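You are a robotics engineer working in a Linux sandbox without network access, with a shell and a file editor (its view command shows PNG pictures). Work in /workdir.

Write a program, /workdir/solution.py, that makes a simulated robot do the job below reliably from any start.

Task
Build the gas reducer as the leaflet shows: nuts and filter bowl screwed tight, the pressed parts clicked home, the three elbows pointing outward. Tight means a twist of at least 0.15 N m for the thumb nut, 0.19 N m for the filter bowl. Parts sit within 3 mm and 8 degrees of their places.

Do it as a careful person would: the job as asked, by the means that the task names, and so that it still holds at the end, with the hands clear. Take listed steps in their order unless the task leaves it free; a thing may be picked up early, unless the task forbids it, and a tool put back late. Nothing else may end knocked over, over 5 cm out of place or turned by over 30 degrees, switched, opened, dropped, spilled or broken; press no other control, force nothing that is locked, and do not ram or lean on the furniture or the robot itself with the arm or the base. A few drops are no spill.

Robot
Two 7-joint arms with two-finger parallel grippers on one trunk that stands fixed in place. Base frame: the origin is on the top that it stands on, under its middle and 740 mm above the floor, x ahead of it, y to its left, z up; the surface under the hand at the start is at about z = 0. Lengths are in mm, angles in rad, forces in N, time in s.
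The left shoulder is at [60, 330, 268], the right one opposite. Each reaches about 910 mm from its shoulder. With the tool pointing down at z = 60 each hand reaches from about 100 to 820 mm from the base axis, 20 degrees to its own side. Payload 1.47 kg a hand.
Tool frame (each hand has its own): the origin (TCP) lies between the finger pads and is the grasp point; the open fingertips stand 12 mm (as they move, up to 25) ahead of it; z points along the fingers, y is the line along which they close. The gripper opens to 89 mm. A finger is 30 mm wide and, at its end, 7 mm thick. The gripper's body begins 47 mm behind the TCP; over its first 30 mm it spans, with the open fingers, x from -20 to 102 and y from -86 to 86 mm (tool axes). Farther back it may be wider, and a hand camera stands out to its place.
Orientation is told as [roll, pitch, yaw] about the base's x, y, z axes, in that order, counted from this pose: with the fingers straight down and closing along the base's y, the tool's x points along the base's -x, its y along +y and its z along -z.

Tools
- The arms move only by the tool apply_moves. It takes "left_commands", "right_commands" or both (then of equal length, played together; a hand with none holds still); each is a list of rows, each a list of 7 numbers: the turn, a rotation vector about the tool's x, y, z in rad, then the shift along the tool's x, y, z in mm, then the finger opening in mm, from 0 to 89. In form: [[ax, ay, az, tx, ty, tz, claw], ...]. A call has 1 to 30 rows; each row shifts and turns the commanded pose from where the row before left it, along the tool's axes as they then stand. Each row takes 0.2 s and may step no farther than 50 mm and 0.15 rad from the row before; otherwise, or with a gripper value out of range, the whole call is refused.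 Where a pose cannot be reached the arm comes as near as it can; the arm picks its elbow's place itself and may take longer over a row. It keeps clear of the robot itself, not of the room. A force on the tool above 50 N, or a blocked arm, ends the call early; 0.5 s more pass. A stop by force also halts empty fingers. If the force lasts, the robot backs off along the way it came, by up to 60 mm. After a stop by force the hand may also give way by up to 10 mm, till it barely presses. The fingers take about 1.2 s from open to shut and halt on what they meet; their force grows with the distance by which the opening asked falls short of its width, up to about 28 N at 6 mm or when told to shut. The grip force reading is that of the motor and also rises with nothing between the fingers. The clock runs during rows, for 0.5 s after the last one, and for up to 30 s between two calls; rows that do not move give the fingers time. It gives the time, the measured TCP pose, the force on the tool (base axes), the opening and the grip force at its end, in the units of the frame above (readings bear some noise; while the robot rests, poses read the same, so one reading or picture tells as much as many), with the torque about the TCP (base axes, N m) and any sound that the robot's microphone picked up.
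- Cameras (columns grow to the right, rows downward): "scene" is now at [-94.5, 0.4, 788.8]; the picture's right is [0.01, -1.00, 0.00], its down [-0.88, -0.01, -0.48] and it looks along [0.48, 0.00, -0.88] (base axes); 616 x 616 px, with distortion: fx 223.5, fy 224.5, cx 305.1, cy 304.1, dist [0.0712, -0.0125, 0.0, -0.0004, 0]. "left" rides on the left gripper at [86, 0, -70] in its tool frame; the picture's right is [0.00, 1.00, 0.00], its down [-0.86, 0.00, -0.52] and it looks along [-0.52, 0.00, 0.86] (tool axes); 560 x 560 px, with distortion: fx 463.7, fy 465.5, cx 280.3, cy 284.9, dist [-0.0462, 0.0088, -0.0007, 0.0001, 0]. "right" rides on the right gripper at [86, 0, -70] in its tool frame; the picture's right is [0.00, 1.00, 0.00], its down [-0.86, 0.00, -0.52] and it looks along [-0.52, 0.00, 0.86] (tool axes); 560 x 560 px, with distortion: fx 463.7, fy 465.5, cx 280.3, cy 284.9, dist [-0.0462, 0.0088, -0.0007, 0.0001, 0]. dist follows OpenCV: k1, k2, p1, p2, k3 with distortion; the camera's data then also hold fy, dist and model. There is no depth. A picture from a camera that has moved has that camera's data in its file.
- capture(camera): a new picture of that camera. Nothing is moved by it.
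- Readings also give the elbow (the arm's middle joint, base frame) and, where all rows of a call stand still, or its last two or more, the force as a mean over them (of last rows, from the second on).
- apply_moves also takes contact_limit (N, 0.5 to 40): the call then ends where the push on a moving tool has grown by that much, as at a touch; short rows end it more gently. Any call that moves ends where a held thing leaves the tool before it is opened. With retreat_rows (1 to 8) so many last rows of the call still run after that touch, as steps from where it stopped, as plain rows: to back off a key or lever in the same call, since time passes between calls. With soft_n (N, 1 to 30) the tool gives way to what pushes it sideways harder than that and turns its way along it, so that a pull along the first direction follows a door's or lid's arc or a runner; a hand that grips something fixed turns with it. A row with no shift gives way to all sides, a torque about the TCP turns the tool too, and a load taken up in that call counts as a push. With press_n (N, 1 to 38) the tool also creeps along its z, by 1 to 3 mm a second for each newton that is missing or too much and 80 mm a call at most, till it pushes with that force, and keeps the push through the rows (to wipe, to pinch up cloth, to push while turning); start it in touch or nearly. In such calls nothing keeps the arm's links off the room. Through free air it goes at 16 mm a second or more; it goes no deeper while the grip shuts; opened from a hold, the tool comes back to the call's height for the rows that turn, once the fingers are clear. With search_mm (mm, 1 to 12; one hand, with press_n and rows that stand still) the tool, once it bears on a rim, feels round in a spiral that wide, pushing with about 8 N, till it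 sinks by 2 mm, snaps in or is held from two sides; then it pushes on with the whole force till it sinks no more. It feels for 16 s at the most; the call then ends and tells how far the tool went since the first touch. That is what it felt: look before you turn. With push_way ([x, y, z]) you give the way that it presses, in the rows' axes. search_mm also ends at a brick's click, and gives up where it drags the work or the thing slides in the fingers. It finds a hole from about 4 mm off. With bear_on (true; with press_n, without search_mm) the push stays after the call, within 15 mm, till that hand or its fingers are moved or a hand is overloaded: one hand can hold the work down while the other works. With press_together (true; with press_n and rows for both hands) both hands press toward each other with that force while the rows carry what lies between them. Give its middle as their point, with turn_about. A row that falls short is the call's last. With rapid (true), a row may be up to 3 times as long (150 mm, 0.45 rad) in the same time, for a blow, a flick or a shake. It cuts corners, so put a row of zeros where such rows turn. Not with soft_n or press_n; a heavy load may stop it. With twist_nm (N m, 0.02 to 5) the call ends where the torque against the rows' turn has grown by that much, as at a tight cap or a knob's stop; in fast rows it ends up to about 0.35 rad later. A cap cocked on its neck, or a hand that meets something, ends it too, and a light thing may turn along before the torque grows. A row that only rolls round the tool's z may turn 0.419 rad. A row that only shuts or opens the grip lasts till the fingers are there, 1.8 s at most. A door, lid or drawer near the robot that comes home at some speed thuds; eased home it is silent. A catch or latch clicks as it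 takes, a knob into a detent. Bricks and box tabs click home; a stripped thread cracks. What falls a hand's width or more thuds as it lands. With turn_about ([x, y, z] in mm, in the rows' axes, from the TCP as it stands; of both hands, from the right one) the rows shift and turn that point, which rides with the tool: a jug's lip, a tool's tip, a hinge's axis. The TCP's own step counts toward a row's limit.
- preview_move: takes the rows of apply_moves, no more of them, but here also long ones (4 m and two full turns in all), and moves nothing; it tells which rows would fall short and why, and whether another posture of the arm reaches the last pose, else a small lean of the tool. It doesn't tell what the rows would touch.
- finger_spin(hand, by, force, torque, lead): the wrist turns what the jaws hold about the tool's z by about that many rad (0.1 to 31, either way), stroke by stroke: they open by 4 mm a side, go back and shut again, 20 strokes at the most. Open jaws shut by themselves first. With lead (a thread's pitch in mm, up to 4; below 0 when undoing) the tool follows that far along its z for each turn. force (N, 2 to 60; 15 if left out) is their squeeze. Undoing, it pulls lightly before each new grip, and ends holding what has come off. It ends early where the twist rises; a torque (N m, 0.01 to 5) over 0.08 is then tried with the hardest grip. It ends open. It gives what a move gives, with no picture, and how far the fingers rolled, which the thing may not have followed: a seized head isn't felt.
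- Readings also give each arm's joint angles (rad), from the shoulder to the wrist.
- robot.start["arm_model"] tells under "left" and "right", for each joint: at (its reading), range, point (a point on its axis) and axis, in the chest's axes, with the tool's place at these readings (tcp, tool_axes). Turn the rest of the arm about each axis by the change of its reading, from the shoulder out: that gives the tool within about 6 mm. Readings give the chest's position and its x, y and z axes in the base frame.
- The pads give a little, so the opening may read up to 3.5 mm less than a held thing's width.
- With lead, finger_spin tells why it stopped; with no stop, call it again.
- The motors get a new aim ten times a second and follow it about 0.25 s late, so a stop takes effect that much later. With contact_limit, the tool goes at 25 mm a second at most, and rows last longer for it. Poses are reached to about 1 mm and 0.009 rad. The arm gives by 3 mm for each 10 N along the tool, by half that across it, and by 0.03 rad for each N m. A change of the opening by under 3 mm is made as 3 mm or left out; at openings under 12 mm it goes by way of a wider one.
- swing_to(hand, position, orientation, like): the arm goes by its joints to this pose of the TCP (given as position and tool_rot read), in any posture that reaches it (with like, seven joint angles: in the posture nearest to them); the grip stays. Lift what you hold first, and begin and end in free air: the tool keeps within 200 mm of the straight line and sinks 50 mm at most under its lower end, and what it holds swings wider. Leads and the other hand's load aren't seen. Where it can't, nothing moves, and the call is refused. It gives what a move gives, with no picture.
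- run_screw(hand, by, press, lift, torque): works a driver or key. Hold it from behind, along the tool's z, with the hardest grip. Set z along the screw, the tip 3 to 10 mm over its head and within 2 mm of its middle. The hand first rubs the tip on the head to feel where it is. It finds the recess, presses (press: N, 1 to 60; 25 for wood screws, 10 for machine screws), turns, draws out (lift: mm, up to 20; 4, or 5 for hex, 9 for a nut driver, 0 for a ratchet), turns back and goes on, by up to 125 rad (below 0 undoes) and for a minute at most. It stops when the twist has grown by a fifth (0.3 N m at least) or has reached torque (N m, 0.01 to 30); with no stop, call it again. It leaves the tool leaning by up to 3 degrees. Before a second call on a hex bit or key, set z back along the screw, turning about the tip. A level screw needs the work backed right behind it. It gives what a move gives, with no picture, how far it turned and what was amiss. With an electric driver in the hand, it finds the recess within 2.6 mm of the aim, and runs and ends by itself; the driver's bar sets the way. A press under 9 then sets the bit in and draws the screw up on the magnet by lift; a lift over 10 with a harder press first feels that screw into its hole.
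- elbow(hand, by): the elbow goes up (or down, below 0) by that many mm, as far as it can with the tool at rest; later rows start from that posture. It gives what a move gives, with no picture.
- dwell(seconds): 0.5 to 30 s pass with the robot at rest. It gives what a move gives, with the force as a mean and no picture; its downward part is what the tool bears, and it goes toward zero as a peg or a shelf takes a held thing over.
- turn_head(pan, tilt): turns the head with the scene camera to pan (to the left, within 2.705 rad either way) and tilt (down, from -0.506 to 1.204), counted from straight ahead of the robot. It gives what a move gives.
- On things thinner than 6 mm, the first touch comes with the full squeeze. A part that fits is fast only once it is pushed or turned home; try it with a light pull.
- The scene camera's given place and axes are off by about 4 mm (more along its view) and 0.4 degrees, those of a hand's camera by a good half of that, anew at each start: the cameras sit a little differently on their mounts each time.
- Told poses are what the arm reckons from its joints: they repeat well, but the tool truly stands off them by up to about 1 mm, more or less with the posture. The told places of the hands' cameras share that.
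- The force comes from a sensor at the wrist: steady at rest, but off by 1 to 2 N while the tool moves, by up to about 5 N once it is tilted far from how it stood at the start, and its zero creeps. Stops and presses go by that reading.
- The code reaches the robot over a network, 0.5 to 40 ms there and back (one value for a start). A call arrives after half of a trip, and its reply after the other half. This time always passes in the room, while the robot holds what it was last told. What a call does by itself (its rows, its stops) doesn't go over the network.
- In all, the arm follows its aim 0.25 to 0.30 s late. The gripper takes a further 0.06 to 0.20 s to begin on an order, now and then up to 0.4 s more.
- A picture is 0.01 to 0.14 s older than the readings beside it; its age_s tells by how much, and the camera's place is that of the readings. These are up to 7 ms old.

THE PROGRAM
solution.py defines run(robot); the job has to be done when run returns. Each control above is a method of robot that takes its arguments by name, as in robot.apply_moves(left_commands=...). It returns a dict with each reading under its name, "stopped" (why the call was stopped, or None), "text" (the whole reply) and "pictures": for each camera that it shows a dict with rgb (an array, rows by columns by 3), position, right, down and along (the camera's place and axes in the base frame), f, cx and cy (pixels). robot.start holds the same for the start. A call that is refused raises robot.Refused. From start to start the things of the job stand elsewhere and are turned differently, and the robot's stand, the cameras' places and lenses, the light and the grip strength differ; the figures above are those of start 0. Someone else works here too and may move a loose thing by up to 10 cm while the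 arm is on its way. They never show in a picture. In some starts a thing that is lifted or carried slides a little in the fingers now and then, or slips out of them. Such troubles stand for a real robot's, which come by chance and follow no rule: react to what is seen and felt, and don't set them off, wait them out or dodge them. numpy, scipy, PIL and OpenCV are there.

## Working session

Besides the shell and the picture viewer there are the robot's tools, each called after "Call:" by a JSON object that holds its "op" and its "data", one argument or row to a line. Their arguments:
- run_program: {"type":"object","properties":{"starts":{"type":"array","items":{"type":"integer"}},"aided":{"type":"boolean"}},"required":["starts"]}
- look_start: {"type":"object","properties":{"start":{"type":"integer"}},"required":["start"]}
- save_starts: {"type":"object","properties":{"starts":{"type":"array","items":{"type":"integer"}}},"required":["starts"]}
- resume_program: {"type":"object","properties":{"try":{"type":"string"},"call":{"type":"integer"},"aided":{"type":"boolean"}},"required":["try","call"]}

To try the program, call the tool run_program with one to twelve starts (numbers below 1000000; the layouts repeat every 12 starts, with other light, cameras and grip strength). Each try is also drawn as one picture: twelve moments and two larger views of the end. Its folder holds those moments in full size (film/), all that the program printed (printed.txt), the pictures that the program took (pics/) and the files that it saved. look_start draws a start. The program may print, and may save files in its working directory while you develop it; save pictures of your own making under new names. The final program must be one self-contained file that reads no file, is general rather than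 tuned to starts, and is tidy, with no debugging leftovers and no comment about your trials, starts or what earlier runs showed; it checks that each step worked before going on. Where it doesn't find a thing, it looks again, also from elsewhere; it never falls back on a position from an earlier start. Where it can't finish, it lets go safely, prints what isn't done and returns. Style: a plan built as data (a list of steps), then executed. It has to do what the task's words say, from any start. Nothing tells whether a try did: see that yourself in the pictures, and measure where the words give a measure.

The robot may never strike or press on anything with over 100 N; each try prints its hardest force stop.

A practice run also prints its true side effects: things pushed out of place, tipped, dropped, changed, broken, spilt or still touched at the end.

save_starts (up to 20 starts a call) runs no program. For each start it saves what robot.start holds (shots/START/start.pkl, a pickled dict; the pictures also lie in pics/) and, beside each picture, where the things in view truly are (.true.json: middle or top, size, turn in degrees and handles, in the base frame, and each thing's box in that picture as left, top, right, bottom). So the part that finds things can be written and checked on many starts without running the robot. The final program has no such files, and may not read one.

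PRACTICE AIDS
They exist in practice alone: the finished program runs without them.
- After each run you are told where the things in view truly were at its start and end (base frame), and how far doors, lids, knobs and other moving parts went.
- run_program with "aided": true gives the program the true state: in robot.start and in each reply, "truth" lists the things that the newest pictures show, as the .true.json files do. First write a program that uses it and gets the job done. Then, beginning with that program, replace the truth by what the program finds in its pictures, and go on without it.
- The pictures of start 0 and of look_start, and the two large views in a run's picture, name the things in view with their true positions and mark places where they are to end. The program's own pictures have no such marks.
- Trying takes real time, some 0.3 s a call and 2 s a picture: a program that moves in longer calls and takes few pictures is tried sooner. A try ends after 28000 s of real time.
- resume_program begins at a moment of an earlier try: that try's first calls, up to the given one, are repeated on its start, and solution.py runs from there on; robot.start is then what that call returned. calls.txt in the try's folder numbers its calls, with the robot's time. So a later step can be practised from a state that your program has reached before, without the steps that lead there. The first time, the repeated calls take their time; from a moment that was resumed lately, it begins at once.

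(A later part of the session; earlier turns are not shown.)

```bash
cd /workdir/dev && cat src/70_build.py harness.py tools.py sub.py build.sh
```

```text
# ---------------------------------------------------------------- building

class Job(Hands):
    """The actions that the plan is made of."""

    def __init__(self, robot):
        super().__init__(robot)
        self.last_seen = None  # where to begin looking for the part in work

    def prepare(self):
        def all_found():
            kinds = [part.kind for part in self.loose if part.whole]
            return all(kinds.count(kind) >= sum(step.kind is kind for step in PLAN) for kind in KINDS)

        self.find_fixtures()
        for arm in self.arms:
            self.calibrate(arm)
        self.survey(self.body((-60, 0, 0)), 380, all_found)

    def sight_body(self, arm, view):
        """Corrects the body's place as this camera sees it from here."""
        others = self.assembly() + ([(arm.load.kind.shape, arm.pose @ arm.load.pose)] if arm.load else [])
        found = fit(BODY, self.body, [view], (2, 2, 0.7, 0, 0, 0.01), (8, 5, 3, 2), others)
        dbg('body', found.pose.p, round(found.pose.yaw, 4), round(found.score, 2), round(found.shown))
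        if found.score > 0.35 and found.shown > 400:
            self.fixtures[BODY] = found.pose

    def top_near(self, step):
        """The height of the tallest thing over which the step's part comes down."""
        tops = [step.mouth]
        for shape, pose in [(BODY, Pose())] + [(done.kind.shape, pose) for done, pose in self.built.items()]:
            points = pose(shape.balls[:, :3])
            tops += list(points[np.linalg.norm(points[:, :2] - step.place, axis=1) < step.kind.shape.radius + 8, 2])
        return max(tops)

    def aims(self, step, pose):
        """The priced poses in which a part that now lies like this may be let go, the rise over them and the tilts."""
        kind = step.kind
        if "point" in step.then:
            turns = [(abs(yaw) + bool(yaw), yaw) for yaw in np.arange(-4, 5) * 0.35]
        else:
            turns = [(0, yaw + (0 if kind.folds else pose.yaw)) for yaw in yaws(kind.folds or 24)]
        height = step.seat + step.proud
        if pose.axis[2] < 0.9:
            height = max(height, step.mouth - 5)
        goals = [(price, self.body @ step.at(height, yaw)) for price, yaw in turns]
        return goals, max(self.top_near(step) + 16, TRAVEL_HEIGHT) - height, (0.0,) if kind in UPRIGHT_ONLY else TILTS

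    def held_height(self, arm):
        if not arm.load:
            raise Trouble("the part left the fingers on its way in")
        return (self.body.inv @ arm.pose @ arm.load.pose).p[2]

    def insert(self, step, move):
        """Brings the held part over its place and feels it in."""
        arm, wanted, rest = move.arm, self.body.inv @ move.goal, step.seat + step.proud
        for _ in range(3):
            self.sight_body(arm, self.bring(arm, self.body @ wanted, move.rise))
            tool = self.body @ wanted @ arm.load.pose.inv
            if room_to_open(tool, arm.width, 0, self.things()) < -0.5:
                raise Trouble(f"the {step.kind.name} sits askew in the fingers")
            arm.line(tool.raised(move.rise - 2))
            arm.line(tool.raised(self.top_near(step) + 3 - wanted.p[2]), step=10, rest=2)
            stopped = arm.feel(tool.raised(rest - 3.5 - wanted.p[2]))
            dbg('touch', stopped, (self.body.inv @ arm.pose @ arm.load.pose).p - step.at(rest).p if arm.load else None)
            for searched in range(3):
                before = self.held_height(arm)
                if not stopped or before < rest + 1.3 and (searched or step.mouth > rest + 2):
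                    break
                reply = arm.send(arm.still(4), press_n=6, search_mm=4, push_way=(-arm.pose.R[2]).tolist())
                dbg('search', (self.body.inv @ arm.pose @ arm.load.pose).p - step.at(rest).p if arm.load else None, str(reply['stopped'])[28:90])
                if self.held_height(arm) > before - 2 or step.snug:
                    break
            for force in (12, 18, 24) if step.snug else ():
                if rest + 0.3 < self.held_height(arm) < step.mouth - 1.2:
                    arm.push(force)
                    dbg('pushed', force, (self.body.inv @ arm.pose @ arm.load.pose).p - step.at(rest).p if arm.load else None, arm.force)
            if self.held_height(arm) < max(rest + 1.5, step.mouth - 3):
                return
            self.carry(arm, straight(arm.aim, Pose((*arm.aim.p[:2], tool.p[2] + move.rise), arm.aim.R), step=10))
        raise Trouble(f"the {step.kind.name} does not go in")

    def measure(self, step, view, pose):
        """The fit, in the body's frame, of the part that should stand at its place, turned about as in this pose."""
        shape, others = step.kind.shape, [(BODY, self.body), *self.assembly(without=step)]
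        fits = [fit(shape, self.body @ flat_pose(*step.place, height, pose.yaw), [view],
                    (0.3, 0.3, 1.5, 0.015, 0.015, 0.1 * bool(step.kind.folds)), (7, 5, 3, 2), others)
                for height in np.arange(step.seat, step.seat + step.proud + 6, 2.5)]
        found = max(fits, key=lambda found: found.score)
        found.pose = self.body.inv @ found.pose
        dbg('measure', found.pose.p - step.at(step.seat).p, found.pose.axis[:2] * 57.3, 'yaw', round(wrap(found.pose.yaw - step.yaw) * 57.3, 1), round(found.score, 2), round(found.shown))
        return found

    def examine(self, arm, step):
        """Makes sure that the step's part stands in its place, looking from other sides where in doubt."""
        pose, view = self.built[step], arm.look()
        for turned in (None, 1.6, -3.2):
            if turned:
                top = self.body(pose((0, 0, 2 * step.kind.shape.half[2] + 2)))
                view = self.watch(top, 200, along=[arm.pose.yaw + turned], arms=[arm]) or view
            self.sight_body(arm, view)
            found = self.measure(step, view, pose)
            if found.score > 0.45 and -2.5 < found.pose.p[2] - step.seat < step.proud + 2.5:
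                self.built[step] = found.pose
                return
        del self.built[step]
        raise Trouble(f"the {step.kind.name} does not show in its place")

    def set_in(self, step):
        for _ in range(4):
            part = self.find(step.kind, self.last_seen)
            self.last_seen = part.middle
            move = self.choose(part, *self.aims(step, part.pose))
            if move:
                break
            self.restage(part, lambda pose: self.aims(step, pose))
            self.last_seen = self.loose[-1].middle
        else:
            raise Trouble(f"no grip was found for the {step.kind.name}")
        self.pick(part, move)
        for arm in self.arms:
            arm.clicks = 0
        self.insert(step, move)
        self.release(move.arm, step)

    def release(self, arm, step):
        self.built[step] = self.body.inv @ self.let_go(arm).pose
        self.examine(arm, step)

    def stand_over(self, step, sweeps, opening):
        """Brings a hand over the start of the handiest of the sweeps, each a list of tool poses in the body's frame."""
        things, options = self.things(without=step), []
        for sweep in sweeps:
            tools = [self.body @ tool for tool in sweep]
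            room = clearance(placed(hand_balls(round(opening)), *tools, tools[0].raised(20)), things, 6)
            if room > 0.8:
                options += [(4 / room + self.effort(arm, tools[0]) + self.effort(arm, tools[-1]) + (arm not in self.busy)
                             + abs(wrap(tools[0].yaw - arm.pose.yaw)) / 3, arm, sweep, tools) for arm in self.arms]
        for _, arm, sweep, tools in sorted(options, key=first)[:24]:
            if arm.chain.reaches(tools[0], things) and self.go(arm, tools[0].raised(45), tools):
                return arm, sweep
        raise Trouble(f"the {step.kind.name} cannot be reached from above")

    def straddle(self, arm, step, tool, opening):
        """Lowers the open fingers round the step's part."""
        arm.grip(opening)
        arm.line((self.body @ tool).raised(30))
        if arm.line(self.body @ tool, rest=2, contact_limit=5)["stopped"]:
            raise Trouble(f"the fingers met something beside the {step.kind.name}")

    def point(self, step):
        """Turns an elbow in its port till it points outward."""
        pinch = step.kind.pinches[0]
        holds = [grasp_at(Pose(), pinch, yaw, 0.0, aside).tool for yaw in yaws(2) for aside in (0, 7, -7)]

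        def sweep(hold):
            pose = self.built[step]
            return [step.at(pose.p[2], yaw) @ hold for yaw in np.linspace(wrap(pose.yaw - step.yaw), 0, 8)]

        for _ in range(4):
            sweeps = [sweep(hold) for hold in holds]
            arm, chosen = self.stand_over(step, sweeps, pinch.width + 7)
            self.examine(arm, step)
            if abs(wrap(self.built[step].yaw - step.yaw)) < 0.05:
                return
            hold = holds[sweeps.index(chosen)]
            tools = sweep(hold)
            self.straddle(arm, step, tools[0], pinch.width + 7)
            arm.grip(pinch.width - 4)
            arm.send(arm.rows(through([arm.aim] + [self.body @ tool for tool in tools[1:]])) + arm.still(2))
            arm.load = Part(step.kind, hold.inv)
            del self.built[step]
            self.built[step] = self.body.inv @ self.let_go(arm).pose
        raise Trouble(f"the {step.kind.name} does not turn to point outward")

    def press(self, step):
        """Presses on the part's top with the shut fingers, harder and harder, till it clicks."""
        if any(arm.clicks for arm in self.arms):
            return
        height = 2 * step.kind.shape.half[2] + tip_reach(0)
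        top = self.built[step].p + EZ * height
        arm, (tool, _) = self.stand_over(step, [[Pose(top + EZ * down, attitude(yaw)) for down in (0, -4)]
                                                for yaw in yaws(16)], 0)
        self.examine(arm, step)
        tool = self.body @ Pose(self.built[step].p + EZ * height, tool.R)
        arm.grip(0)
        arm.line(tool.raised(5), step=15, rest=2)
        arm.feel(tool.raised(-5))
        dbg('top', round(self.body.inv(arm.pose.p)[2] - height - step.seat, 2))
        for force in (12, 18, 24, 29, 34, 38, 38):
            if not arm.clicks:
                arm.push(force)
                dbg('pressed', force, round(self.body.inv(arm.pose.p)[2] - height - step.seat, 2), arm.force, arm.clicks)
        if arm.clicks:
            arm.push(15)
        arm.line(tool.raised(25), step=10, rest=2)
        arm.grip(50)
        self.examine(arm, step)
        if not arm.clicks:
            raise Trouble(f"the {step.kind.name} did not click")

    def screw(self, step):
        """Runs a nut or the bowl down its thread and tightens it."""
        pinch, height = step.kind.pinches[0], self.built[step].p[2]
        sweeps = [[grasp.tool, grasp.tool.raised(step.seat - height)] for grasp in grasps([pinch], step.at(height), [0.0])]
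        arm, (tool, seated) = self.stand_over(step, sweeps, pinch.width + 9)
        self.sight_body(arm, arm.look())
        self.straddle(arm, step, tool, pinch.width + 9)
        to_go, tight = height - step.seat, 0
        for _ in range(6):
            reply = arm.note(self.robot.finger_spin(hand=arm.side, by=25, force=20, lead=step.pitch,
                                                    torque=step.torque * TORQUE_MARGIN))
            dbg('spun', self.body.inv(arm.pose.p) - seated.p, reply.get('fingers rolled'), reply['stopped'])
            to_go = max(0.0, to_go - step.pitch * reply["fingers rolled"] / (2 * np.pi))
            tight = tight + 1 if "torque" in (reply["stopped"] or "") else 0
            if tight == 2:
                break
            arm.line(self.body @ seated.raised(to_go), rest=2)
        arm.rise(50, rest=3)
        self.examine(arm, step)
        if tight < 2 or self.built[step].p[2] > step.seat + 2.2:
            raise Trouble(f"the {step.kind.name} did not come tight on its seat")

    def recover(self):
        """Frees the hands after something has gone wrong."""
        for arm in self.busy:
            self.last_seen = arm.pose.p * (1, 1, 0)
            self.withdraw(arm)
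            if arm.load:
                self.put_aside(arm)

    def carry_out(self, step):
        """Does one step of the plan, trying again where it can; tells whether it is done."""
        self.last_seen = self.body(step.at(0).p)
        for attempt in range(ATTEMPTS):
            try:
                dbg('=====', step.kind.name)
                if attempt:
                    self.recover()
                for arm in self.busy:
                    if abs(arm.q[2]) > 1.3 or attempt > 2:
                        self.park(arm)
                if step not in self.built:
                    self.set_in(step)
                for action in step.then:
                    getattr(self, action)(step)
                return True
            except (Trouble, self.robot.Refused) as trouble:
                print(f"{step.kind.name}: {trouble}")
        return False

    def stand_back(self):
        for action in (self.recover, *(lambda arm=arm: self.park(arm) for arm in self.busy)):
            try:
                action()
            except (Trouble, self.robot.Refused) as trouble:
                print(trouble)


def run(robot):
    job, to_do = Job(robot), list(PLAN)
    try:
        job.prepare()
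        while to_do and job.carry_out(to_do[0]):
            to_do.pop(0)
    except (Trouble, robot.Refused) as trouble:
        print(trouble)
    job.stand_back()
    print("Not done: " + ", ".join(step.kind.name for step in to_do) if to_do else "The gas reducer is built.")


# ================= development harness (not part of the final program)
import pickle as _pk, time as _tm, sys as _sys
np.set_printoptions(precision=2, suppress=True, linewidth=170)
class _Tap:
    def __init__(s, robot):
        s._r = robot; s.start = robot.start; s.Refused = robot.Refused; s.n = 0; s.shots = []; s.f = open('log.txt', 'w'); s.truth = {}; s.t0=_tm.time(); s.wait=0
    def __getattr__(s, name):
        fn = getattr(s._r, name)
        def call(**kw):
            short = {k: (v if not k.endswith('commands') else (len(v), np.round(np.sum(v, 0)[:6], 2).tolist(), v[-1][6])) for k, v in kw.items()}
            t=_tm.time()
            try: r = fn(**kw)
            except s.Refused as e:
                s.f.write(f'REFUSED {name} {short} {e}\n'); raise
            finally: s.wait+=_tm.time()-t
            s.n += 1
            h = kw.get('hand') or next((k[:-9] for k in kw if k.endswith('_commands')), None)
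            extra = [l for l in r['text'].split('\n') if not l.startswith(('left_', 'right_', 'time', 'chest', 'head', 'left joints', 'right joints'))]
            st = ''
            if h and h + '_position' in r:
                st = ' '.join(str(r[h + '_' + k]).replace(' ', '') for k in ('position', 'tool_rot', 'wrist_force', 'moment', 'grip_width', 'grip_force')) + ' q' + str(np.round(r[h + '_joint angles'], 1).tolist()).replace(' ', '')
            if name == 'capture': st = f'#{len(s.shots)}'; extra = []; s.shots.append(dict(n=s.n, cam=kw['camera'], truth=r.get('truth')))
            s.f.write(f"{s.n} t{r.get('time')} {name} {str(short).replace(' ','').replace('_commands','')} -> {st} {' | '.join(extra)}\n"); s.f.flush()
            return r
        return call
_TAP = None
_look = Arm.look
def _look2(self):
    v = _look(self); v.index = len(_TAP.shots) - 1; v.truth = _TAP.shots[-1]['truth']
    _TAP.shots[-1].update(tool=(self.pose.p, self.pose.R), opening=self.width, q=self.q, mount=(self.mount.error.p, self.mount.error.R), by=_sys._getframe(1).f_code.co_name)
    return v
Arm.look = _look2
_print = print
def print(*a, quiet=False, sep=" "):
    if _TAP: _TAP.f.write('## ' + ' '.join(map(str, a)) + '\n'); _TAP.f.flush()
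    if not quiet: _print(*a, sep=sep)
def dbg(*a): print(*a, quiet=True)
_inner = run
def run(robot):
    global _TAP
    _TAP = _Tap(robot)
    try: _inner(_TAP)
    finally:
        _pk.dump(_TAP.shots, open('shots.pkl', 'wb')); print(f'real {_tm.time()-_TAP.t0:.0f}s, in calls {_TAP.wait:.0f}s, pictures {len(_TAP.shots)}')
import glob,pickle,sys,os,json,time
for _f in sorted(glob.glob('/workdir/dev/src/*.py')): exec(compile(open(_f).read(),_f,'exec'))
np.set_printoptions(precision=2,suppress=True,linewidth=170)
def load(f): return pickle.load(open(f,'rb'))
def campose(d):
    U,_,V=np.linalg.svd(np.array([d['right'],d['down'],d['along']]).T); return Pose(d['position'],U@V)
def Kof(d): return np.array([[d['f'],0,d['cx']],[0,d['fy'],d['cy']],[0,0,1]])
def proj(d,P,corr=None):
    C=campose(d) if corr is None else campose(d)@corr
    X=C.inv(np.reshape(P,(-1,3)));x,y=X[:,0]/X[:,2],X[:,1]/X[:,2];k1,k2,p1,p2,k3=d['dist'];r=x*x+y*y;g=1+r*(k1+r*(k2+r*k3))
    return np.c_[d['f']*(x*g+2*p1*x*y+p2*(r+2*x*x))+d['cx'],d['fy']*(y*g+p1*(r+2*y*y)+2*p2*x*y)+d['cy']]
def ortho(d,o,ex,ey,xr,yr,s=6,step=10,corr=None,gamma=1,label=''):
    xs=np.arange(xr[0],xr[1],1/s);ys=np.arange(yr[1],yr[0],-1/s);X,Y=np.meshgrid(xs,ys)
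    uv=proj(d,o+X[...,None]*ex+Y[...,None]*ey,corr).reshape(*X.shape,2).astype(np.float32)
    im=cv2.remap(np.ascontiguousarray(d['rgb'][...,::-1]),uv[...,0],uv[...,1],cv2.INTER_CUBIC)
    im=(255*(im/255.)**gamma).astype(np.uint8);ov=im.copy()
    for x in np.arange(np.ceil(xr[0]/step)*step,xr[1],step): c=int(round((x-xr[0])*s));cv2.line(ov,(c,0),(c,9999),(255,255,0),1)
    for y in np.arange(np.ceil(yr[0]/step)*step,yr[1],step): c=int(round((yr[1]-y)*s));cv2.line(ov,(0,c),(9999,c),(255,255,0),1)
    im=cv2.addWeighted(im,.7,ov,.3,0)
    for x in np.arange(np.ceil(xr[0]/step)*step,xr[1],step): cv2.putText(im,'%g'%x,(int((x-xr[0])*s)+1,im.shape[0]-3),0,.38,(0,0,255),1)
    for y in np.arange(np.ceil(yr[0]/step)*step,yr[1],step): cv2.putText(im,'%g'%y,(1,int((yr[1]-y)*s)-1),0,.38,(0,0,255),1)
    cv2.putText(im,label,(40,14),0,.5,(0,255,255),1)
    return im
def mont(ims,c=3,o='/tmp/a.png',s=1):
    h=max(i.shape[0] for i in ims);w=max(i.shape[1] for i in ims);c=min(c,len(ims));r=-(-len(ims)//c)
    W=np.zeros((h*r,w*c,3),np.uint8)
    for k,i in enumerate(ims): W[k//c*h:k//c*h+i.shape[0],k%c*w:k%c*w+i.shape[1]]=i
    if s!=1: W=cv2.resize(W,None,fx=s,fy=s,interpolation=cv2.INTER_AREA)
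    cv2.imwrite(o,W)
def toolpose(st,h): return Pose(st[h+'_position'],Rotation.from_euler('xyz',st[h+'_tool_rot']).as_matrix()@DOWN)
def rundir(n,start=None):
    return sorted(glob.glob(f'/workdir/runs/{int(n):03d}_start{"*" if start is None else start}'))[0]
class Run:
    def __init__(s,n,start=None):
        s.dir=rundir(n,start); s.shots=load(s.dir+'/shots.pkl')
        s.files=sorted((f for f in glob.glob(s.dir+'/pics/*.png') if not os.path.basename(f).startswith('000_')),key=lambda f:int(os.path.basename(f).split('_')[0]))
        assert len(s.files)==len(s.shots),(len(s.files),len(s.shots))
        s.mounts={h:Mount() for h in('left','right','scene')}
        for sh in s.shots:
            if 'mount' in sh: s.mounts[sh['cam']].error=Pose(*sh['mount']);s.mounts[sh['cam']].zoom=sh.get('zoom',1)
    def pic(s,i):
        d=json.load(open(s.files[i][:-3]+'json'));d['rgb']=cv2.imread(s.files[i])[...,::-1];return d
    def view(s,i):
        sh=s.shots[i];v=View(s.pic(i),s.mounts[sh['cam']],Pose(*sh['tool']) if 'tool' in sh else None,sh.get('opening'));v.index=i;v.truth=sh['truth'];return v
    def show(s,idx,c=4,sc=.7,o='/tmp/a.png',crop=None,z=1):
        ims=[]
        for i in idx:
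            im=cv2.imread(s.files[i])
            if s.shots[i]['cam']!='scene': im=im[::-1,::-1]
            if crop: im=im[crop[1]:crop[3],crop[0]:crop[2]]
            im=cv2.resize(np.ascontiguousarray(im),None,fx=sc,fy=sc,interpolation=cv2.INTER_AREA if sc<1 else cv2.INTER_CUBIC)
            cv2.putText(im,f"{i} {s.shots[i].get('by','')}",(3,14),0,.5,(0,255,255),1);ims.append(im)
        mont(ims,c,o)
def overlay(v,things,z=2,centre=None,half=None,others=(),label='',raw=False):
    im=v.rgb[...,::-1]
    o=np.zeros(2)
    if centre is not None:
        c=v.project(np.array([centre]))[0];o=np.round(c-half);im=cv2.warpAffine(im,np.array([[1,0,-o[0]],[0,1,-o[1]]]),(2*half,2*half))
    im=cv2.resize(np.ascontiguousarray(im),None,fx=z,fy=z,interpolation=cv2.INTER_CUBIC)
    im=(255*(im/255.)**.8).astype(np.uint8)
    for k,(sh,po) in enumerate([] if raw else things):
        i=v.contour(sh,po,[t for j,t in enumerate(things) if j!=k]+list(others))
        for u in ((v.project(po(sh.points[i]))-o+.5)*z-.5).round().astype(int):
            if 0<=u[0]<im.shape[1] and 0<=u[1]<im.shape[0]: im[u[1]:u[1]+1+(z>1),u[0]:u[0]+1+(z>1)]=[(0,255,0),(255,0,255),(255,255,0)][k%3]
    if v.tool: im=np.ascontiguousarray(im[::-1,::-1])
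    cv2.putText(im,label,(3,14),0,.45,(0,0,0),3);cv2.putText(im,label,(3,14),0,.45,(0,255,255),1)
    return im
def vortho(r,i,*a,**k):
    m=r.mounts[r.shots[i]['cam']];d=r.pic(i);return ortho(d,*a,corr=m.error,**k)
def fitparams(make,par,groups,free,reaches=(4,3,2,2),prior=.02):
    """groups: list of (views,pose,others). Fits the named shape parameters."""
    global spread
    par=dict(par);sp=spread
    for reach in reaches:
        log=[]
        def rec(a,b,s):
            p,o,l=sp(a,b,s);log.append((o,((p-a[o])*(b-a)[o]).sum(1)/((b-a)[o]**2).sum(1),l));return p,o,l
        spread=rec;sh=make(**par)
        D=[]
        for k in free:
            it=iter(log)
            def rep(a,b,s):
                o,t,l=next(it);return a[o]+(b-a)[o]*t[:,None],o,l
            spread=rep;D.append((make(**{**par,k:par[k]+.01}).points-sh.points)/.01)
        spread=sp;Js=[];rs=[];ws=[]
        for views,pose,others in groups:
            for v in views:
                i=v.contour(sh,pose,others);m=v.match(sh,pose,i,reach);r=m.misses(pose,Pose());P=m.points;J=[]
                for d in D: m.points=P+d[i]*.01;J.append((m.misses(pose,Pose())-r)/.01)
                Js.append(np.array(J).T);rs.append(r);ws.append(m.trust*m.lengths)
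        J=np.vstack(Js);r=np.concatenate(rs);w0=np.concatenate(ws);left=r
        for _ in range(4):
            w=w0/(1+(left/(.35*reach))**2)**2;st=-np.linalg.solve((J.T*w)@J+np.eye(len(free))*prior*100,(J.T*w)@r);left=r+J@st
        for k,s in zip(free,st): par[k]=round(par[k]+float(s),2)
    return par
def cal0(r):
    B,M=load('/workdir/dev/cal0z.pkl')
    for h in M: r.mounts[h].error=Pose(*M[h][:2])
    return r
KN={k.name:k for k in list(globals().values()) if isinstance(k,Kind)};KN['reducer cover']=COVER
def truths(r):
    T=[]
    for sh in r.shots:
        for t in sh['truth'] or []:
            if not any(t['name']==u['name'] and norm(np.subtract(t['centre'],u['centre']))<5 for u in T): T.append(t)
    return T
def sub(f,a,b):
    import glob
    f=glob.glob('/workdir/dev/src/'+f+'*')[0]
    s=open(f).read(); assert s.count(a)==1,(f,a,s.count(a)); open(f,'w').write(s.replace(a,b))
#!/bin/bash
# build.sh [experiment.py]: development build with the logging harness
cd /workdir; cat dev/src/*.py $1 dev/harness.py > solution.py; python3 -m py_compile solution.py
```

```bash
cd /workdir && ls runs && ls dev && grep -n '##' runs/013_start2/log.txt | sed -n 1,70p | cut -c1-220
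```

```text
002_start0
003_start0
004_start0
005_start0
006_start0
006_start12
006_start2
007_start1
008_start10
008_start11
008_start13
008_start3
008_start4
008_start6
008_start7
008_start9
009_start0
009_start1
010_start0
010_start3
011_start1
012_start0
012_start1
012_start3
013_start2
013_start4
013_start7
014_start7
015_start7
016_start1
016_start10
016_start11
016_start12
016_start3
016_start5
016_start6
016_start7
016_start8
016_start9
017_start7
018_start7
019_start7
020_start7
base0.py
build.sh
cal0.pkl
cal0z.pkl
e1.py
e2.py
e3.py
e4.py
e5.py
e6.py
e7.py
e8.py
fitbody.py
fitparts.py
harness.py
mont.py
src
sub.py
testscan.py
tools.py
8:## fixture [349.88   1.53   0.  ] -0.0 0.71
9:## fixture [530.78 -33.16   0.  ] -0.01 0.77
10:## fixture [ 269.27 -251.91    0.  ] 0.0 0.94
20:## calibrate left [346.01   0.01  -0.01] 0.77 [0.9  1.45 1.96]
33:## calibrate right [344.8   -0.45   0.78] 0.78 [-1.73 -2.86  1.59]
37:## seen gas elbow[ 399. -219.]0 water elbow[ 438. -150.]0 inlet bung[ 400. -289.]0 temperature sensor[184. -41.]-0 thumb nut[470. -89.]1 thumb nut[108. -61.]1 thumb nut[129.  45.]1 thumb nut[ 189. -105.]1 ring magnet[
41:## seen filter bowl[522. 277.]-0? water elbow[ 436. -148.]0 valve lever[234. 197.]1? filter bowl[275. 306.]-0? spring seat[404. 219.]1 filter element[211. 133.]1? adjuster cap[461. 181.]1 thumb nut[469. -87.]1 ring ma
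45:## seen gas elbow[ 399. -217.]0 water elbow[ 486. -332.]0 inlet bung[ 400. -287.]0 thumb nut[471. -88.]1?
49:## seen cover[286. 332.]1 diaphragm[113. 214.]1 temperature sensor[181. -41.]-0 valve lever[232. 195.]1 filter element[209. 131.]1 thumb nut[105. -61.]1 ring magnet[195.  31.]1 thumb nut[126.  45.]1 valve pin[370. 147
53:## seen
59:## seen cover[288. 334.]1? filter bowl[521. 277.]-0 spring seat[404. 219.]1 adjuster cap[461. 181.]1 main spring[264. 451.]1? valve pin[373. 150.]1
63:## seen cover[289. 334.]1? main spring[264. 451.]1 valve lever[235. 196.]1?
64:## ===== inlet bung
70:## seen gas elbow[ 398. -218.]0 water elbow[ 485. -333.]0 inlet bung[ 399. -288.]0
73:## move right yaw 0.82 tilt 0.95 open 31.5 to [417.  18.  37.] yaw -4.42 tries 1
76:## there [0.37 0.1  0.  ] 0.83 0.91
80:## there [-0.12  0.49  0.  ] 0.85 0.54
81:## between [ 399.23 -287.98    8.9 ] up [-1. -0.  0.] off [0.04 0.13 0.76]
83:## width 0.6
88:## hold [-0.12 -0.09  0.  ] [ 0.   -0.41 -0.01] 0.88
89:## hold [-0.16 -0.07  0.3 ] [ 0.01 -0.58 -0.09] 0.89
90:## body [344.45   1.09   0.99] -0.0062 0.65 4113
94:## touch True [0.27 0.19 4.74]
96:## search [0.33 0.33 2.56] 
98:## search [0.45 0.26 2.47] ): it sank and bears again, or is held from two sides; the com
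102:## body [344.39   0.88   0.92] -0.0047 0.67 4540
103:## measure [-0.1   0.05  3.88] [ 0.19 -0.5 ] yaw 103.0 0.72 365
107:## body [344.2    0.17   0.63] -0.0058 0.73 5963
108:## measure [-0.01  0.08  2.96] [0.11 0.07] yaw 103.0 0.58 375
112:## top 4.21
114:## pressed 12 3.81 [-1.4 -0.4 11. ] 0
116:## pressed 20 1.01 [-4.8 -3.8 19.2] 0
118:## pressed 28 0.51 [-8.1 -7.4 27.6] 0
120:## pressed 34 0.01 [-11.3  -9.7  34.1] 0
122:## pressed 38 -0.09 [-11.9 -11.3  37.8] 0
126:## body [344.44   0.35   0.24] -0.0052 0.68 5216
127:## measure [ 0.1  -0.07  0.16] [ 0.19 -0.09] yaw 103.0 0.68 464
128:## NO CLICK
129:## ===== temperature sensor
133:## seen ring magnet[197.  31.]1 temperature sensor[182. -41.]-0 thumb nut[127.  45.]1 thumb nut[ 187. -105.]1 thumb nut[106. -61.]1
136:## move right yaw 0.67 tilt 0.8 open 23.6 to [416. -19.  36.] yaw -4.05 tries 1
139:## there [ 0.09 -0.09  0.  ] 0.86 0.81
143:## there [-0.11  0.27  0.  ] 0.87 0.68
144:## between [182.55 -40.58   8.41] up [-1.    0.01 -0.01] off [ 0.23 -0.25  0.63]
146:## width 0.4
152:## hold [0.14 0.01 0.  ] [-0.   -0.18  0.02] 0.79
153:## hold [ 0.09  0.04 -0.01] [-0.02 -0.77  0.25] 0.79
154:## body [344.13   0.54   1.19] -0.0025 0.64 4306
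158:## touch True [0.81 0.73 4.91]
160:## search [ 1.25  0.59 -0.98] 
164:## body [344.04   0.5    1.17] -0.0022 0.69 4090
165:## measure [0.13 0.07 1.15] [0.32 0.48] yaw 131.4 0.44 517
169:## body [344.86  -0.32   0.76] -0.0053 0.8 6464
170:## measure [ 0.    0.08 -0.68] [ 0.03 -0.06] yaw 131.4 0.63 363
174:## body [344.9   -0.4    0.72] -0.0058 0.79 6266
175:## measure [-0.03  0.16 -0.74] [-0.18  0.04] yaw 131.4 0.53 444
179:## top 1.52
181:## pressed 12 1.42 [-3.6 -2.4 11.9] 0
183:## pressed 20 1.42 [-4.8 -4.2 18.8] 0
185:## pressed 28 0.22 [-10.9  -9.4  27.7] 0
187:## pressed 34 0.12 [-11.9 -11.4  33.4] 0
189:## pressed 38 0.12 [-13.4 -12.6  37.5] 0
193:## body [344.86  -0.3    0.49] -0.003 0.73 4881
194:## measure [-0.15  0.2  -1.29] [-0.32  0.48] yaw 131.4 0.5 545
195:## NO CLICK
196:## ===== valve pin
200:## seen spring seat[402. 218.]1 adjuster cap[460. 180.]1 valve lever[232. 203.]1? valve pin[371. 149.]1 ring magnet[191.  29.]1?
203:## move right yaw -1.57 tilt 0.0 open 25.7 to [345.  17.  31.] yaw -1.57 tries 1
206:## there [ 0.53 -0.03  0.  ] 0.79 0.69
210:## there [-0.09 -0.88  0.  ] 0.71 0.73
```

View /workdir/start0/pics/000_scene.png

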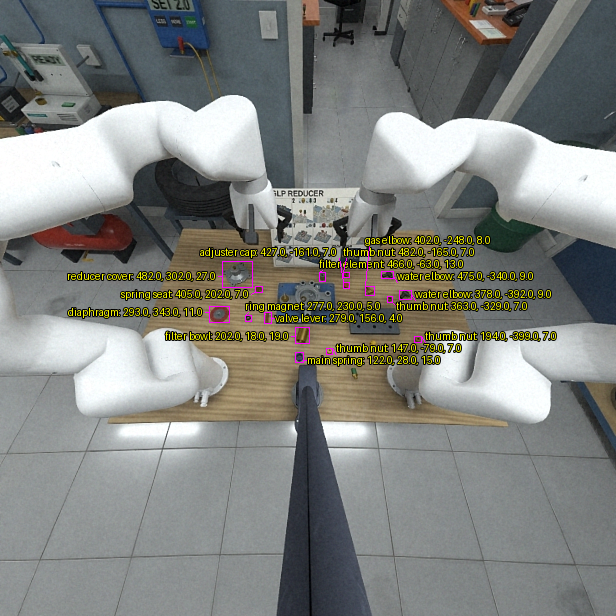

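```bash
cd /workdir && for r in 014 015 017 018 019 020; do echo "--- $r"; cat runs/${r}_start7/printed.txt | cut -c1-170 | head -48; done
```

```text
--- 014
real 37s, in calls 37s, pictures 12
--- 015
['stopped', 'text', 'time', 'left_position', 'left_tool_rot', 'left_wrist_force', 'left_mean force', 'left_moment', 'left_grip_width', 'left_grip_force', 'left_joint angl
real 37s, in calls 37s, pictures 10
--- 017
(0, 0) [ 0.2  0.9 -4.3] [0.2 1.2 0.6] | [ 0.2  0.9 -4.5] [-0.6  0.4  2.6]
(0, 1) [ 0.1  1.  -4.3] [0.2 0.  0.1] | [ 0.1  1.  -4.5] [-0.5 -0.4  2.3]
(0, 2) [ 0.1  1.1 -3.7] [-0.1  0.1  0.1] | [ 0.1  1.2 -3.7] [-1.2 -2.8  2.4]
(0, 3) [-0.3  3.2 -4.1] [ 0.3 -0.6  0.3] | [-0.2  3.4 -4. ] [-1.  -1.8  3.9]
(0, 4) [-0.4  4.1 -3.5] [-0.1 -0.3  0.6] | [-0.1  3.9 -3.8] [-0.1 -0.7  2.5]
(0, -1) [ 0.4  0.1 -4.2] [0.4 0.7 0.6] | [ 0.5  0.  -4.6] [0.  2.4 2.2]
(0, -2) [ 0.4 -0.8 -3.9] [0.5 1.5 2.4] | [ 0.4 -1.  -4.2] [2.  4.6 1.7]
(1, 1) [ 0.4 -0.6 -3.9] [ 0.4 -0.5  0.6] | [ 0.3 -0.6 -4.4] [-0.4 -1.   2.8]
(-1, 1) [ 0.3 -0.1 -4.4] [-0.7 -1.5  1.7] | [ 0.1 -0.1 -4.4] [ 0.7 -2.   2. ]
(1, 2) [ 0.8  2.7 -4.2] [-0.3 -0.6  0.2] | [ 0.8  2.6 -4.3] [-0.9 -0.9  2.5]
(-1, 2) [ 0.   0.8 -4.5] [ 0.  -2.5  2.8] | [ 0.   0.9 -4.5] [-0.3 -3.4  2.4]
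(0, 1.5) [ 0.1  1.2 -4.7] [-0.6 -1.8  0.1] | [ 0.2  1.3 -4.6] [-1.4 -3.6  2. ]
(0, 0) [ 0.1  1.3 -4.6] [1.  1.  0.1] | [ 0.2  1.2 -5. ] [-0.1  1.1  2.8]
real 69s, in calls 69s, pictures 0
--- 018
3 [ 0.3  0.8 -4.4] [-0.5  2.4  2.8]
  after [ 0.3  0.8 -4.4] [-0.4  2.4  2.8]
  eased [ 0.3  0.8 -4.3] [0.3 3.3 0.9]
  after [ 0.3  0.8 -4.3] [0.4 3.3 1. ]
8 [ 0.2  0.2 -6.6] [-1.6 -1.   8.2]
  after [ 0.2  0.2 -6.6] [-1.7 -1.   8.3]
  eased [ 0.1  0.1 -5.7] [2.  2.7 1.2]
  after [ 0.1  0.1 -5.7] [2.  2.7 1.3]
14 [ 1.9  0.2 -4.3] [ 0.6 -0.5 13.2]
  after [ 1.9  0.2 -4.3] [ 0.6 -0.4 13. ]
  eased [ 0.2 -0.1 -3.3] [2.9 2.7 2.2]
  after [ 0.1 -0.1 -3.2] [2.8 2.6 2.3]
20 [ 3.9  0.3 -1.7] [ 0.1 -2.1 19.7]
  after [ 4.   0.3 -1.7] [ 0.2 -2.  19.6]
  eased [ 1.9  0.5 -1.1] [5.6 4.6 1.5]
  after [ 1.8  0.6 -1.1] [5.4 4.4 1.8]
25 [6.4 2.  1.1] [ 1.6  0.9 25.2]
  after [6.4 2.  1. ] [ 1.7  0.9 25.1]
  eased [6.  2.2 1.3] [11.9 10.   0.4]
  after [6.  2.2 1.4] [11.8 10.   0.4]
real 72s, in calls 72s, pictures 15
--- 019
-2.6,-1.9,-3.5,0.1,-0.3,0.8
-2.5,-0.9,-3.4,0.0,0.2,0.6
-2.4,-1.2,-3.7,0.2,0.2,0.7
-2.3,0.2,-4.4,0.8,-0.4,0.2
-1.7,-0.1,-4.4,0.8,0.7,-0.2
-1.6,1.4,-4.6,0.5,0.1,1.2
-1.4,0.6,-3.5,-0.4,-0.2,0.2
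-1.4,0.9,-4.8,0.8,0.0,0.3
-1.3,-0.6,-4.5,0.1,0.0,1.2
-1.1,-1.1,-4.5,0.3,0.5,0.4
-1.0,-0.3,-4.9,0.8,0.8,0.3
-0.9,-0.6,-4.8,0.1,1.2,0.6
-0.4,-0.3,-3.7,0.7,0.1,0.9
-0.2,0.4,-4.3,1.5,2.3,0.2
-0.1,0.3,-4.6,1.5,2.1,0.5
-0.1,0.4,-4.1,0.5,1.7,0.6
-0.1,0.6,-4.5,2.2,0.9,0.0
-0.1,0.7,-4.6,2.4,0.8,0.5
0.0,0.6,-4.0,1.8,1.6,0.1
0.0,0.8,-4.0,2.0,2.2,0.1
0.1,-0.5,-4.1,0.2,0.0,-0.1
0.1,-0.3,-5.0,0.5,0.6,0.7
0.1,-0.1,-3.9,0.8,0.2,-0.1
0.1,0.1,-4.5,0.2,0.4,0.4
0.1,0.2,-4.3,-0.8,0.1,0.2
0.1,0.3,-4.2,-0.2,0.5,0.3
0.2,-0.1,-4.8,-0.1,0.3,0.9
0.2,0.2,-5.4,-0.7,2.2,0.8
0.2,0.5,-5.1,-0.2,0.1,0.6
0.2,0.6,-4.0,-0.5,-2.2,1.0
0.2,0.8,-4.6,-1.5,-1.0,1.5
0.4,-0.1,-4.4,-1.4,0.4,0.5
0.5,0.0,-4.5,-1.5,-0.8,1.1
0.5,0.1,-5.6,-2.3,0.5,0.6
0.5,0.3,-4.9,-1.8,-2.7,1.5
0.7,0.0,-5.2,-1.9,1.4,1.2
0.7,0.3,-5.1,-2.5,-3.6,3.4
0.8,0.2,-4.8,-2.8,-1.1,0.8
1.8,-0.9,-5.4,-0.5,0.1,0.3
1.9,0.8,-5.6,-1.0,-0.1,0.4
2.0,1.5,-6.0,0.0,0.0,0.2
2.1,0.4,-5.5,0.0,-0.2,0.1
2.3,-0.5,-5.1,-0.2,-0.2,0.5
2.7,-0.6,-5.2,-0.1,0.0,1.3
2.7,-0.1,-5.3,0.0,-0.2,0.3
real 174s, in calls 174s, pictures 0
--- 020
touch [ 0.1  1.6 -6.1] [-0.2  1.7  0.2]
3 [ 0.4  1.6 -9. ] [-0.9  2.5  3.2] [0.04, 0.0, -0.04]
6 [ 0.4  1.6 -9.1] [-1.7  1.7  5.3] [0.06, 0.02, -0.01]
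9 [ 0.4  1.5 -9.1] [-3.4  0.3  9.3] [0.06, 0.06, 0.0]
1 [ 0.3  1.6 -9. ] [0.  3.3 1.1] [0.05, -0.04, -0.04]
12 [ 0.4  1.5 -9.2] [-4.5 -0.2 11.4] [0.1, 0.08, 0.0]
1 [ 0.3  1.6 -9. ] [0.  3.4 1. ] [0.04, -0.04, -0.04]
real 29s, in calls 29s, pictures 7
```

```bash
cd /workdir && cat dev/e7.py dev/e8.py
```

```text
def run(robot):
    job = Job(robot)
    job.find_fixtures()
    for arm in job.arms: job.calibrate(arm)
    step = PLAN[1] if job.body.p[1] > 150 else PLAN[8] if job.body.p[1] > 50 else PLAN[13]
    part = job.find(step.kind, job.body((0, -200, 0)))
    move = job.choose(part, *job.aims(step, part.pose)); arm = move.arm
    job.pick(part, move)
    wanted = job.body.inv @ move.goal
    for mode, d in (('push', (0, 0)), ('push', (1.5, 0)), ('push', (0, 1.5)), ('push', (-1.5, 0)), ('push', (0, -1.5)), ('push', (3.5, 0)), ('search', (1.5, 0)), ('search', (0, -3)), ('search', (-3, 0)), ('soft', (0, 1.8)), ('soft', (1.8, 0))):
        job.sight_body(arm, job.bring(arm, job.body @ wanted, move.rise)); arm.trim()
        tool = (job.body @ wanted @ arm.load.pose.inv).shifted(vec(*d, step.mouth - wanted.p[2]))
        arm.line(tool.raised(4), step=10, rest=2); arm.trim(); free = arm.force
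        def say(tag, r):
            print(step.kind.name[:6], mode, d, tag, ((job.body.inv @ arm.pose @ arm.load.pose).p - vec(*step.place, step.mouth)).round(1), (arm.force - free).round(1), (rotvec(arm.pose.R @ tool.R.T) * 57.3).round(1), str(r['stopped'])[:30], {k: v for k, v in r.items() if not k.startswith(('left', 'right', 'text', 'chest', 'head', 'truth', 'pic', 'stopped'))}, quiet=True)
        r = arm.line(tool.raised(-6), step=1.2, contact_limit=3); say('touch', r)
        if r['stopped']:
            way = (arm.pose.R.T @ -EZ).tolist()
            if mode == 'push':
                for i in range(3):
                    say('push', arm.line(arm.aim.raised(-1.2), rest=2))
                    if norm(arm.force - free) > 9: break
            elif mode == 'search':
                say('search', arm.send(arm.still(4), press_n=6, search_mm=4, push_way=way))
            else:
                say('soft', arm.send(arm.still(8), press_n=6, soft_n=1.5, push_way=way))
        arm.line(arm.aim.raised(14), step=5)
    arm.line(arm.aim.raised(10), rest=2); job.check_hold(arm)

def run(robot):
    arm = Arm(robot, 'right'); arm.claw = 9.5
    top = arm.pose
    if top.p[1] > 50:
        arm.rise(8); arm.line(arm.aim.shifted(vec(0, -37.3, 0)), contact_limit=4); top = top.shifted(vec(0, -37.3, 0)); arm.line(top, rest=3, contact_limit=4)
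    arm.feel(top.raised(-12)); print('touch', arm.pose.p - top.p, arm.force); arm.look()
    for f in (3, 6, 9, 1, 12, 1):
        r = arm.send(arm.still(8), press_n=f, push_way=(-arm.pose.R[2]).tolist()); print(f, arm.pose.p - top.p, arm.force, r['right_moment']); arm.look()
```

```bash
cd /workdir && cut -c1-330 runs/018_start7/log.txt | grep -v capture | head -40; ls runs/018_start7 runs/018_start7/pics | head -50
```

```text
1 t186.7 apply_moves {'right':(11,[0.0,0.0,0.0,6.38,-0.22,10.19],9.5),'contact_limit':2} -> [422.0,100.1,66.2] [0.004,-0.616,1.817] [0.3,0.5,0.5] [0.01,0.02,0.01] 17.6 19.1 q[1.3,0.5,-0.6,2.0,1.3,0.8,1.1] stopped in row 7 (right hand): the force on the tool changed by as much as was asked; the commanded pose now lies on the row'
2 t187.9 apply_moves {'right':(3,[0.0,0.0,0.0,0.0,0.0,0.0],0.0)} -> [422.0,100.1,66.3] [0.005,-0.616,1.817] [0.0,0.4,0.4] [-0.01,0.02,0.01] 17.6 19.1 q[1.3,0.5,-0.6,2.0,1.3,0.8,1.1] 
3 t190.1 apply_moves {'right':(8,[0.0,0.0,0.0,0.0,0.0,0.0],0.0),'press_n':3,'push_way':[0.6422057735669512,0.1165274819095011,0.7576233169307187]} -> [422.0,100.0,66.1] [0.003,-0.62,1.819] [-0.5,2.4,2.8] [0.08,0.02,0.01] 17.6 18.9 q[1.3,0.5,-0.6,2.0,1.3,0.8,1.1] 
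## 3 [ 0.3  0.8 -4.4] [-0.5  2.4  2.8]
4 t191.3 apply_moves {'right':(3,[0.0,0.0,0.0,0.0,0.0,0.0],0.0)} -> [422.0,100.0,66.1] [0.003,-0.62,1.819] [-0.4,2.4,2.8] [0.09,0.03,0.0] 17.6 18.6 q[1.3,0.5,-0.6,2.0,1.3,0.8,1.1] 
##   after [ 0.3  0.8 -4.4] [-0.4  2.4  2.8]
6 t193.5 apply_moves {'right':(8,[0.0,0.0,0.0,0.0,0.0,0.0],0.0),'press_n':1,'push_way':[0.581035160537305,-0.002441631707536196,0.8138747942122255]} -> [422.0,100.0,66.2] [0.004,-0.62,1.817] [0.3,3.3,0.9] [0.07,0.0,-0.02] 17.6 19.2 q[1.3,0.5,-0.6,2.0,1.3,0.8,1.1] 
##   eased [ 0.3  0.8 -4.3] [0.3 3.3 0.9]
7 t194.7 apply_moves {'right':(3,[0.0,0.0,0.0,0.0,0.0,0.0],0.0)} -> [422.0,100.0,66.2] [0.004,-0.62,1.817] [0.4,3.3,1.0] [0.07,0.01,-0.01] 17.6 19.1 q[1.3,0.5,-0.6,2.0,1.3,0.8,1.1] 
##   after [ 0.3  0.8 -4.3] [0.4 3.3 1. ]
9 t196.4 apply_moves {'right':(3,[0.0,0.0,0.0,0.0,0.0,0.0],27.0)} -> [421.9,99.6,65.9] [0.004,-0.62,1.817] [0.0,0.3,0.1] [-0.04,0.01,0.0] 26.8 0.1 q[1.3,0.5,-0.6,2.0,1.3,0.8,1.1] 
10 t198.0 apply_moves {'right':(5,[0.0,0.0,0.0,0.0,0.0,0.0],27.0)} -> [421.9,99.6,65.9] [0.004,-0.62,1.817] [0.0,0.3,0.0] [-0.04,0.02,0.0] 26.8 0.0 q[1.3,0.5,-0.6,2.0,1.3,0.8,1.1] 
12 t199.8 apply_moves {'right':(3,[0.0,0.0,0.0,0.0,0.0,0.0],0.0)} -> [422.0,99.6,65.9] [0.004,-0.62,1.817] [0.2,0.2,0.1] [-0.01,0.01,-0.01] 17.6 27.9 q[1.3,0.5,-0.6,2.0,1.3,0.8,1.1] 
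13 t202.0 apply_moves {'right':(8,[0.0,0.0,0.0,0.0,0.0,0.0],0.0),'press_n':8,'push_way':[0.6451726179069556,0.11734489904034766,0.7549718324363468]} -> [421.9,99.4,63.9] [0.0,-0.628,1.82] [-1.6,-1.0,8.2] [0.1,0.07,0.04] 17.6 27.4 q[1.3,0.5,-0.6,2.0,1.3,0.8,1.0] 
## 8 [ 0.2  0.2 -6.6] [-1.6 -1.   8.2]
14 t203.2 apply_moves {'right':(3,[0.0,0.0,0.0,0.0,0.0,0.0],0.0)} -> [421.9,99.4,63.9] [0.0,-0.628,1.82] [-1.7,-1.0,8.3] [0.09,0.07,0.03] 17.6 27.6 q[1.3,0.5,-0.6,2.0,1.3,0.8,1.0] 
##   after [ 0.2  0.2 -6.6] [-1.7 -1.   8.3]
16 t205.4 apply_moves {'right':(8,[0.0,0.0,0.0,0.0,0.0,0.0],0.0),'press_n':1,'push_way':[0.5875275257138919,-0.0,0.8092041809880326]} -> [421.8,99.3,64.8] [-0.001,-0.623,1.818] [2.0,2.7,1.2] [0.08,-0.05,-0.05] 17.6 27.9 q[1.3,0.5,-0.6,2.0,1.3,0.8,1.1] 
##   eased [ 0.1  0.1 -5.7] [2.  2.7 1.2]
17 t206.6 apply_moves {'right':(3,[0.0,0.0,0.0,0.0,0.0,0.0],0.0)} -> [421.8,99.3,64.8] [-0.001,-0.623,1.818] [2.0,2.7,1.3] [0.08,-0.05,-0.06] 17.6 27.9 q[1.3,0.5,-0.6,2.0,1.3,0.8,1.1] 
##   after [ 0.1  0.1 -5.7] [2.  2.7 1.3]
19 t208.3 apply_moves {'right':(3,[0.0,0.0,0.0,0.0,0.0,0.0],27.0)} -> [421.5,98.8,64.5] [-0.002,-0.614,1.819] [0.9,-0.3,-0.1] [-0.03,-0.02,-0.01] 26.4 0.1 q[1.3,0.5,-0.6,2.0,1.3,0.8,1.1] 
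20 t209.9 apply_moves {'right':(5,[0.0,0.0,0.0,0.0,0.0,0.0],27.0)} -> [421.5,98.8,64.6] [0.0,-0.614,1.817] [1.3,0.9,1.0] [-0.02,-0.02,-0.03] 26.4 0.0 q[1.3,0.5,-0.6,2.0,1.3,0.8,1.1] 
22 t211.5 apply_moves {'right':(3,[0.0,0.0,0.0,0.0,0.0,0.0],0.0)} -> [423.5,99.5,66.2] [-0.011,-0.616,1.822] [4.6,2.3,1.8] [0.04,-0.14,-0.02] 17.6 28.1 q[1.3,0.5,-0.6,2.0,1.3,0.8,1.1] 
23 t213.7 apply_moves {'right':(8,[0.0,0.0,0.0,0.0,0.0,0.0],0.0),'press_n':14,'push_way':[0.6414449949321125,0.1293066925474014,0.7561931616584444]} -> [423.6,99.4,66.2] [-0.009,-0.62,1.824] [0.6,-0.5,13.2] [-0.06,-0.01,0.02] 17.6 27.8 q[1.3,0.5,-0.6,2.0,1.3,0.8,1.1] 
## 14 [ 1.9  0.2 -4.3] [ 0.6 -0.5 13.2]
24 t214.9 apply_moves {'right':(3,[0.0,0.0,0.0,0.0,0.0,0.0],0.0)} -> [423.6,99.4,66.2] [-0.009,-0.62,1.824] [0.6,-0.4,13.0] [-0.06,-0.01,0.02] 17.6 27.5 q[1.3,0.5,-0.6,2.0,1.3,0.8,1.1] 
##   after [ 1.9  0.2 -4.3] [ 0.6 -0.4 13. ]
26 t217.1 apply_moves {'right':(8,[0.0,0.0,0.0,0.0,0.0,0.0],0.0),'press_n':1,'push_way':[0.5810351605373052,0.007324807224130814,0.8138454948075327]} -> [421.9,99.1,67.2] [-0.009,-0.616,1.822] [2.9,2.7,2.2] [0.04,-0.13,-0.04] 17.6 27.7 q[1.3,0.5,-0.6,2.0,1.3,0.8,1.1] 
##   eased [ 0.2 -0.1 -3.3] [2.9 2.7 2.2]
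27 t218.3 apply_moves {'right':(3,[0.0,0.0,0.0,0.0,0.0,0.0],0.0)} -> [421.8,99.1,67.3] [-0.009,-0.616,1.822] [2.8,2.6,2.3] [0.04,-0.13,-0.03] 17.6 27.8 q[1.3,0.5,-0.6,2.0,1.3,0.8,1.1] 
##   after [ 0.1 -0.1 -3.2] [2.8 2.6 2.3]
29 t220.4 apply_moves {'right':(3,[0.0,0.0,0.0,0.0,0.0,0.0],27.0)} -> [422.0,99.3,67.4] [-0.01,-0.616,1.824] [0.3,0.7,0.4] [0.01,-0.04,-0.02] 26.8 0.2 q[1.3,0.5,-0.6,2.0,1.3,0.8,1.1] 
30 t221.9 apply_moves {'right':(5,[0.0,0.0,0.0,0.0,0.0,0.0],27.0)} -> [422.0,99.2,67.3] [-0.009,-0.616,1.824] [0.3,0.5,0.7] [0.0,-0.05,-0.03] 26.8 0.6 q[1.3,0.5,-0.6,2.0,1.3,0.8,1.1] 
32 t223.6 apply_moves {'right':(3,[0.0,0.0,0.0,0.0,0.0,0.0],0.0)} -> [424.9,100.0,69.6] [-0.021,-0.62,1.829] [4.3,2.9,1.9] [0.03,-0.13,0.01] 18.0 28.5 q[1.3,0.5,-0.6,2.0,1.3,0.8,1.1] 
33 t225.8 apply_moves {'right':(8,[0.0,0.0,0.0,0.0,0.0,0.0],0.0),'press_n':20,'push_way':[0.6436483409274066,0.13753032714659455,0.7528626849142861]} -> [425.6,99.5,68.8] [-0.014,-0.637,1.824] [0.1,-2.1,19.7] [0.13,0.05,0.09] 18.0 27.6 q[1.2,0.5,-0.6,2.0,1.3,0.8,1.0] 
## 20 [ 3.9  0.3 -1.7] [ 0.1 -2.1 19.7]
34 t227.0 apply_moves {'right':(3,[0.0,0.0,0.0,0.0,0.0,0.0],0.0)} -> [425.7,99.5,68.8] [-0.014,-0.635,1.824] [0.2,-2.0,19.6] [0.13,0.05,0.08] 18.0 27.9 q[1.2,0.5,-0.6,2.0,1.3,0.8,1.0] 
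##   after [ 4.   0.3 -1.7] [ 0.2 -2.  19.6]
36 t229.2 apply_moves {'right':(8,[0.0,0.0,0.0,0.0,0.0,0.0],0.0),'press_n':1,'push_way':[0.593177514355813,0.011270635568114196,0.8049928007358516]} -> [423.6,99.7,69.4] [-0.014,-0.623,1.826] [5.6,4.6,1.5] [-0.04,-0.21,0.09] 18.0 27.9 q[1.3,0.5,-0.6,2.0,1.3,0.8,1.1] 
runs/018_start7:
calls.txt
film
film.png
log.txt
pics
printed.txt
shots.pkl
solution.py

runs/018_start7/pics:
129_right.json
129_right.png
133_right.json
133_right.png
136_right.json
136_right.png
140_right.json
140_right.png
144_right.json
144_right.png
147_right.json
147_right.png
151_right.json
151_right.png
155_right.json
155_right.png
158_right.json
158_right.png
162_right.json
162_right.png
166_right.json
166_right.png
169_right.json
169_right.png
173_right.json
173_right.png
177_right.json
177_right.png
180_right.json
180_right.png
```

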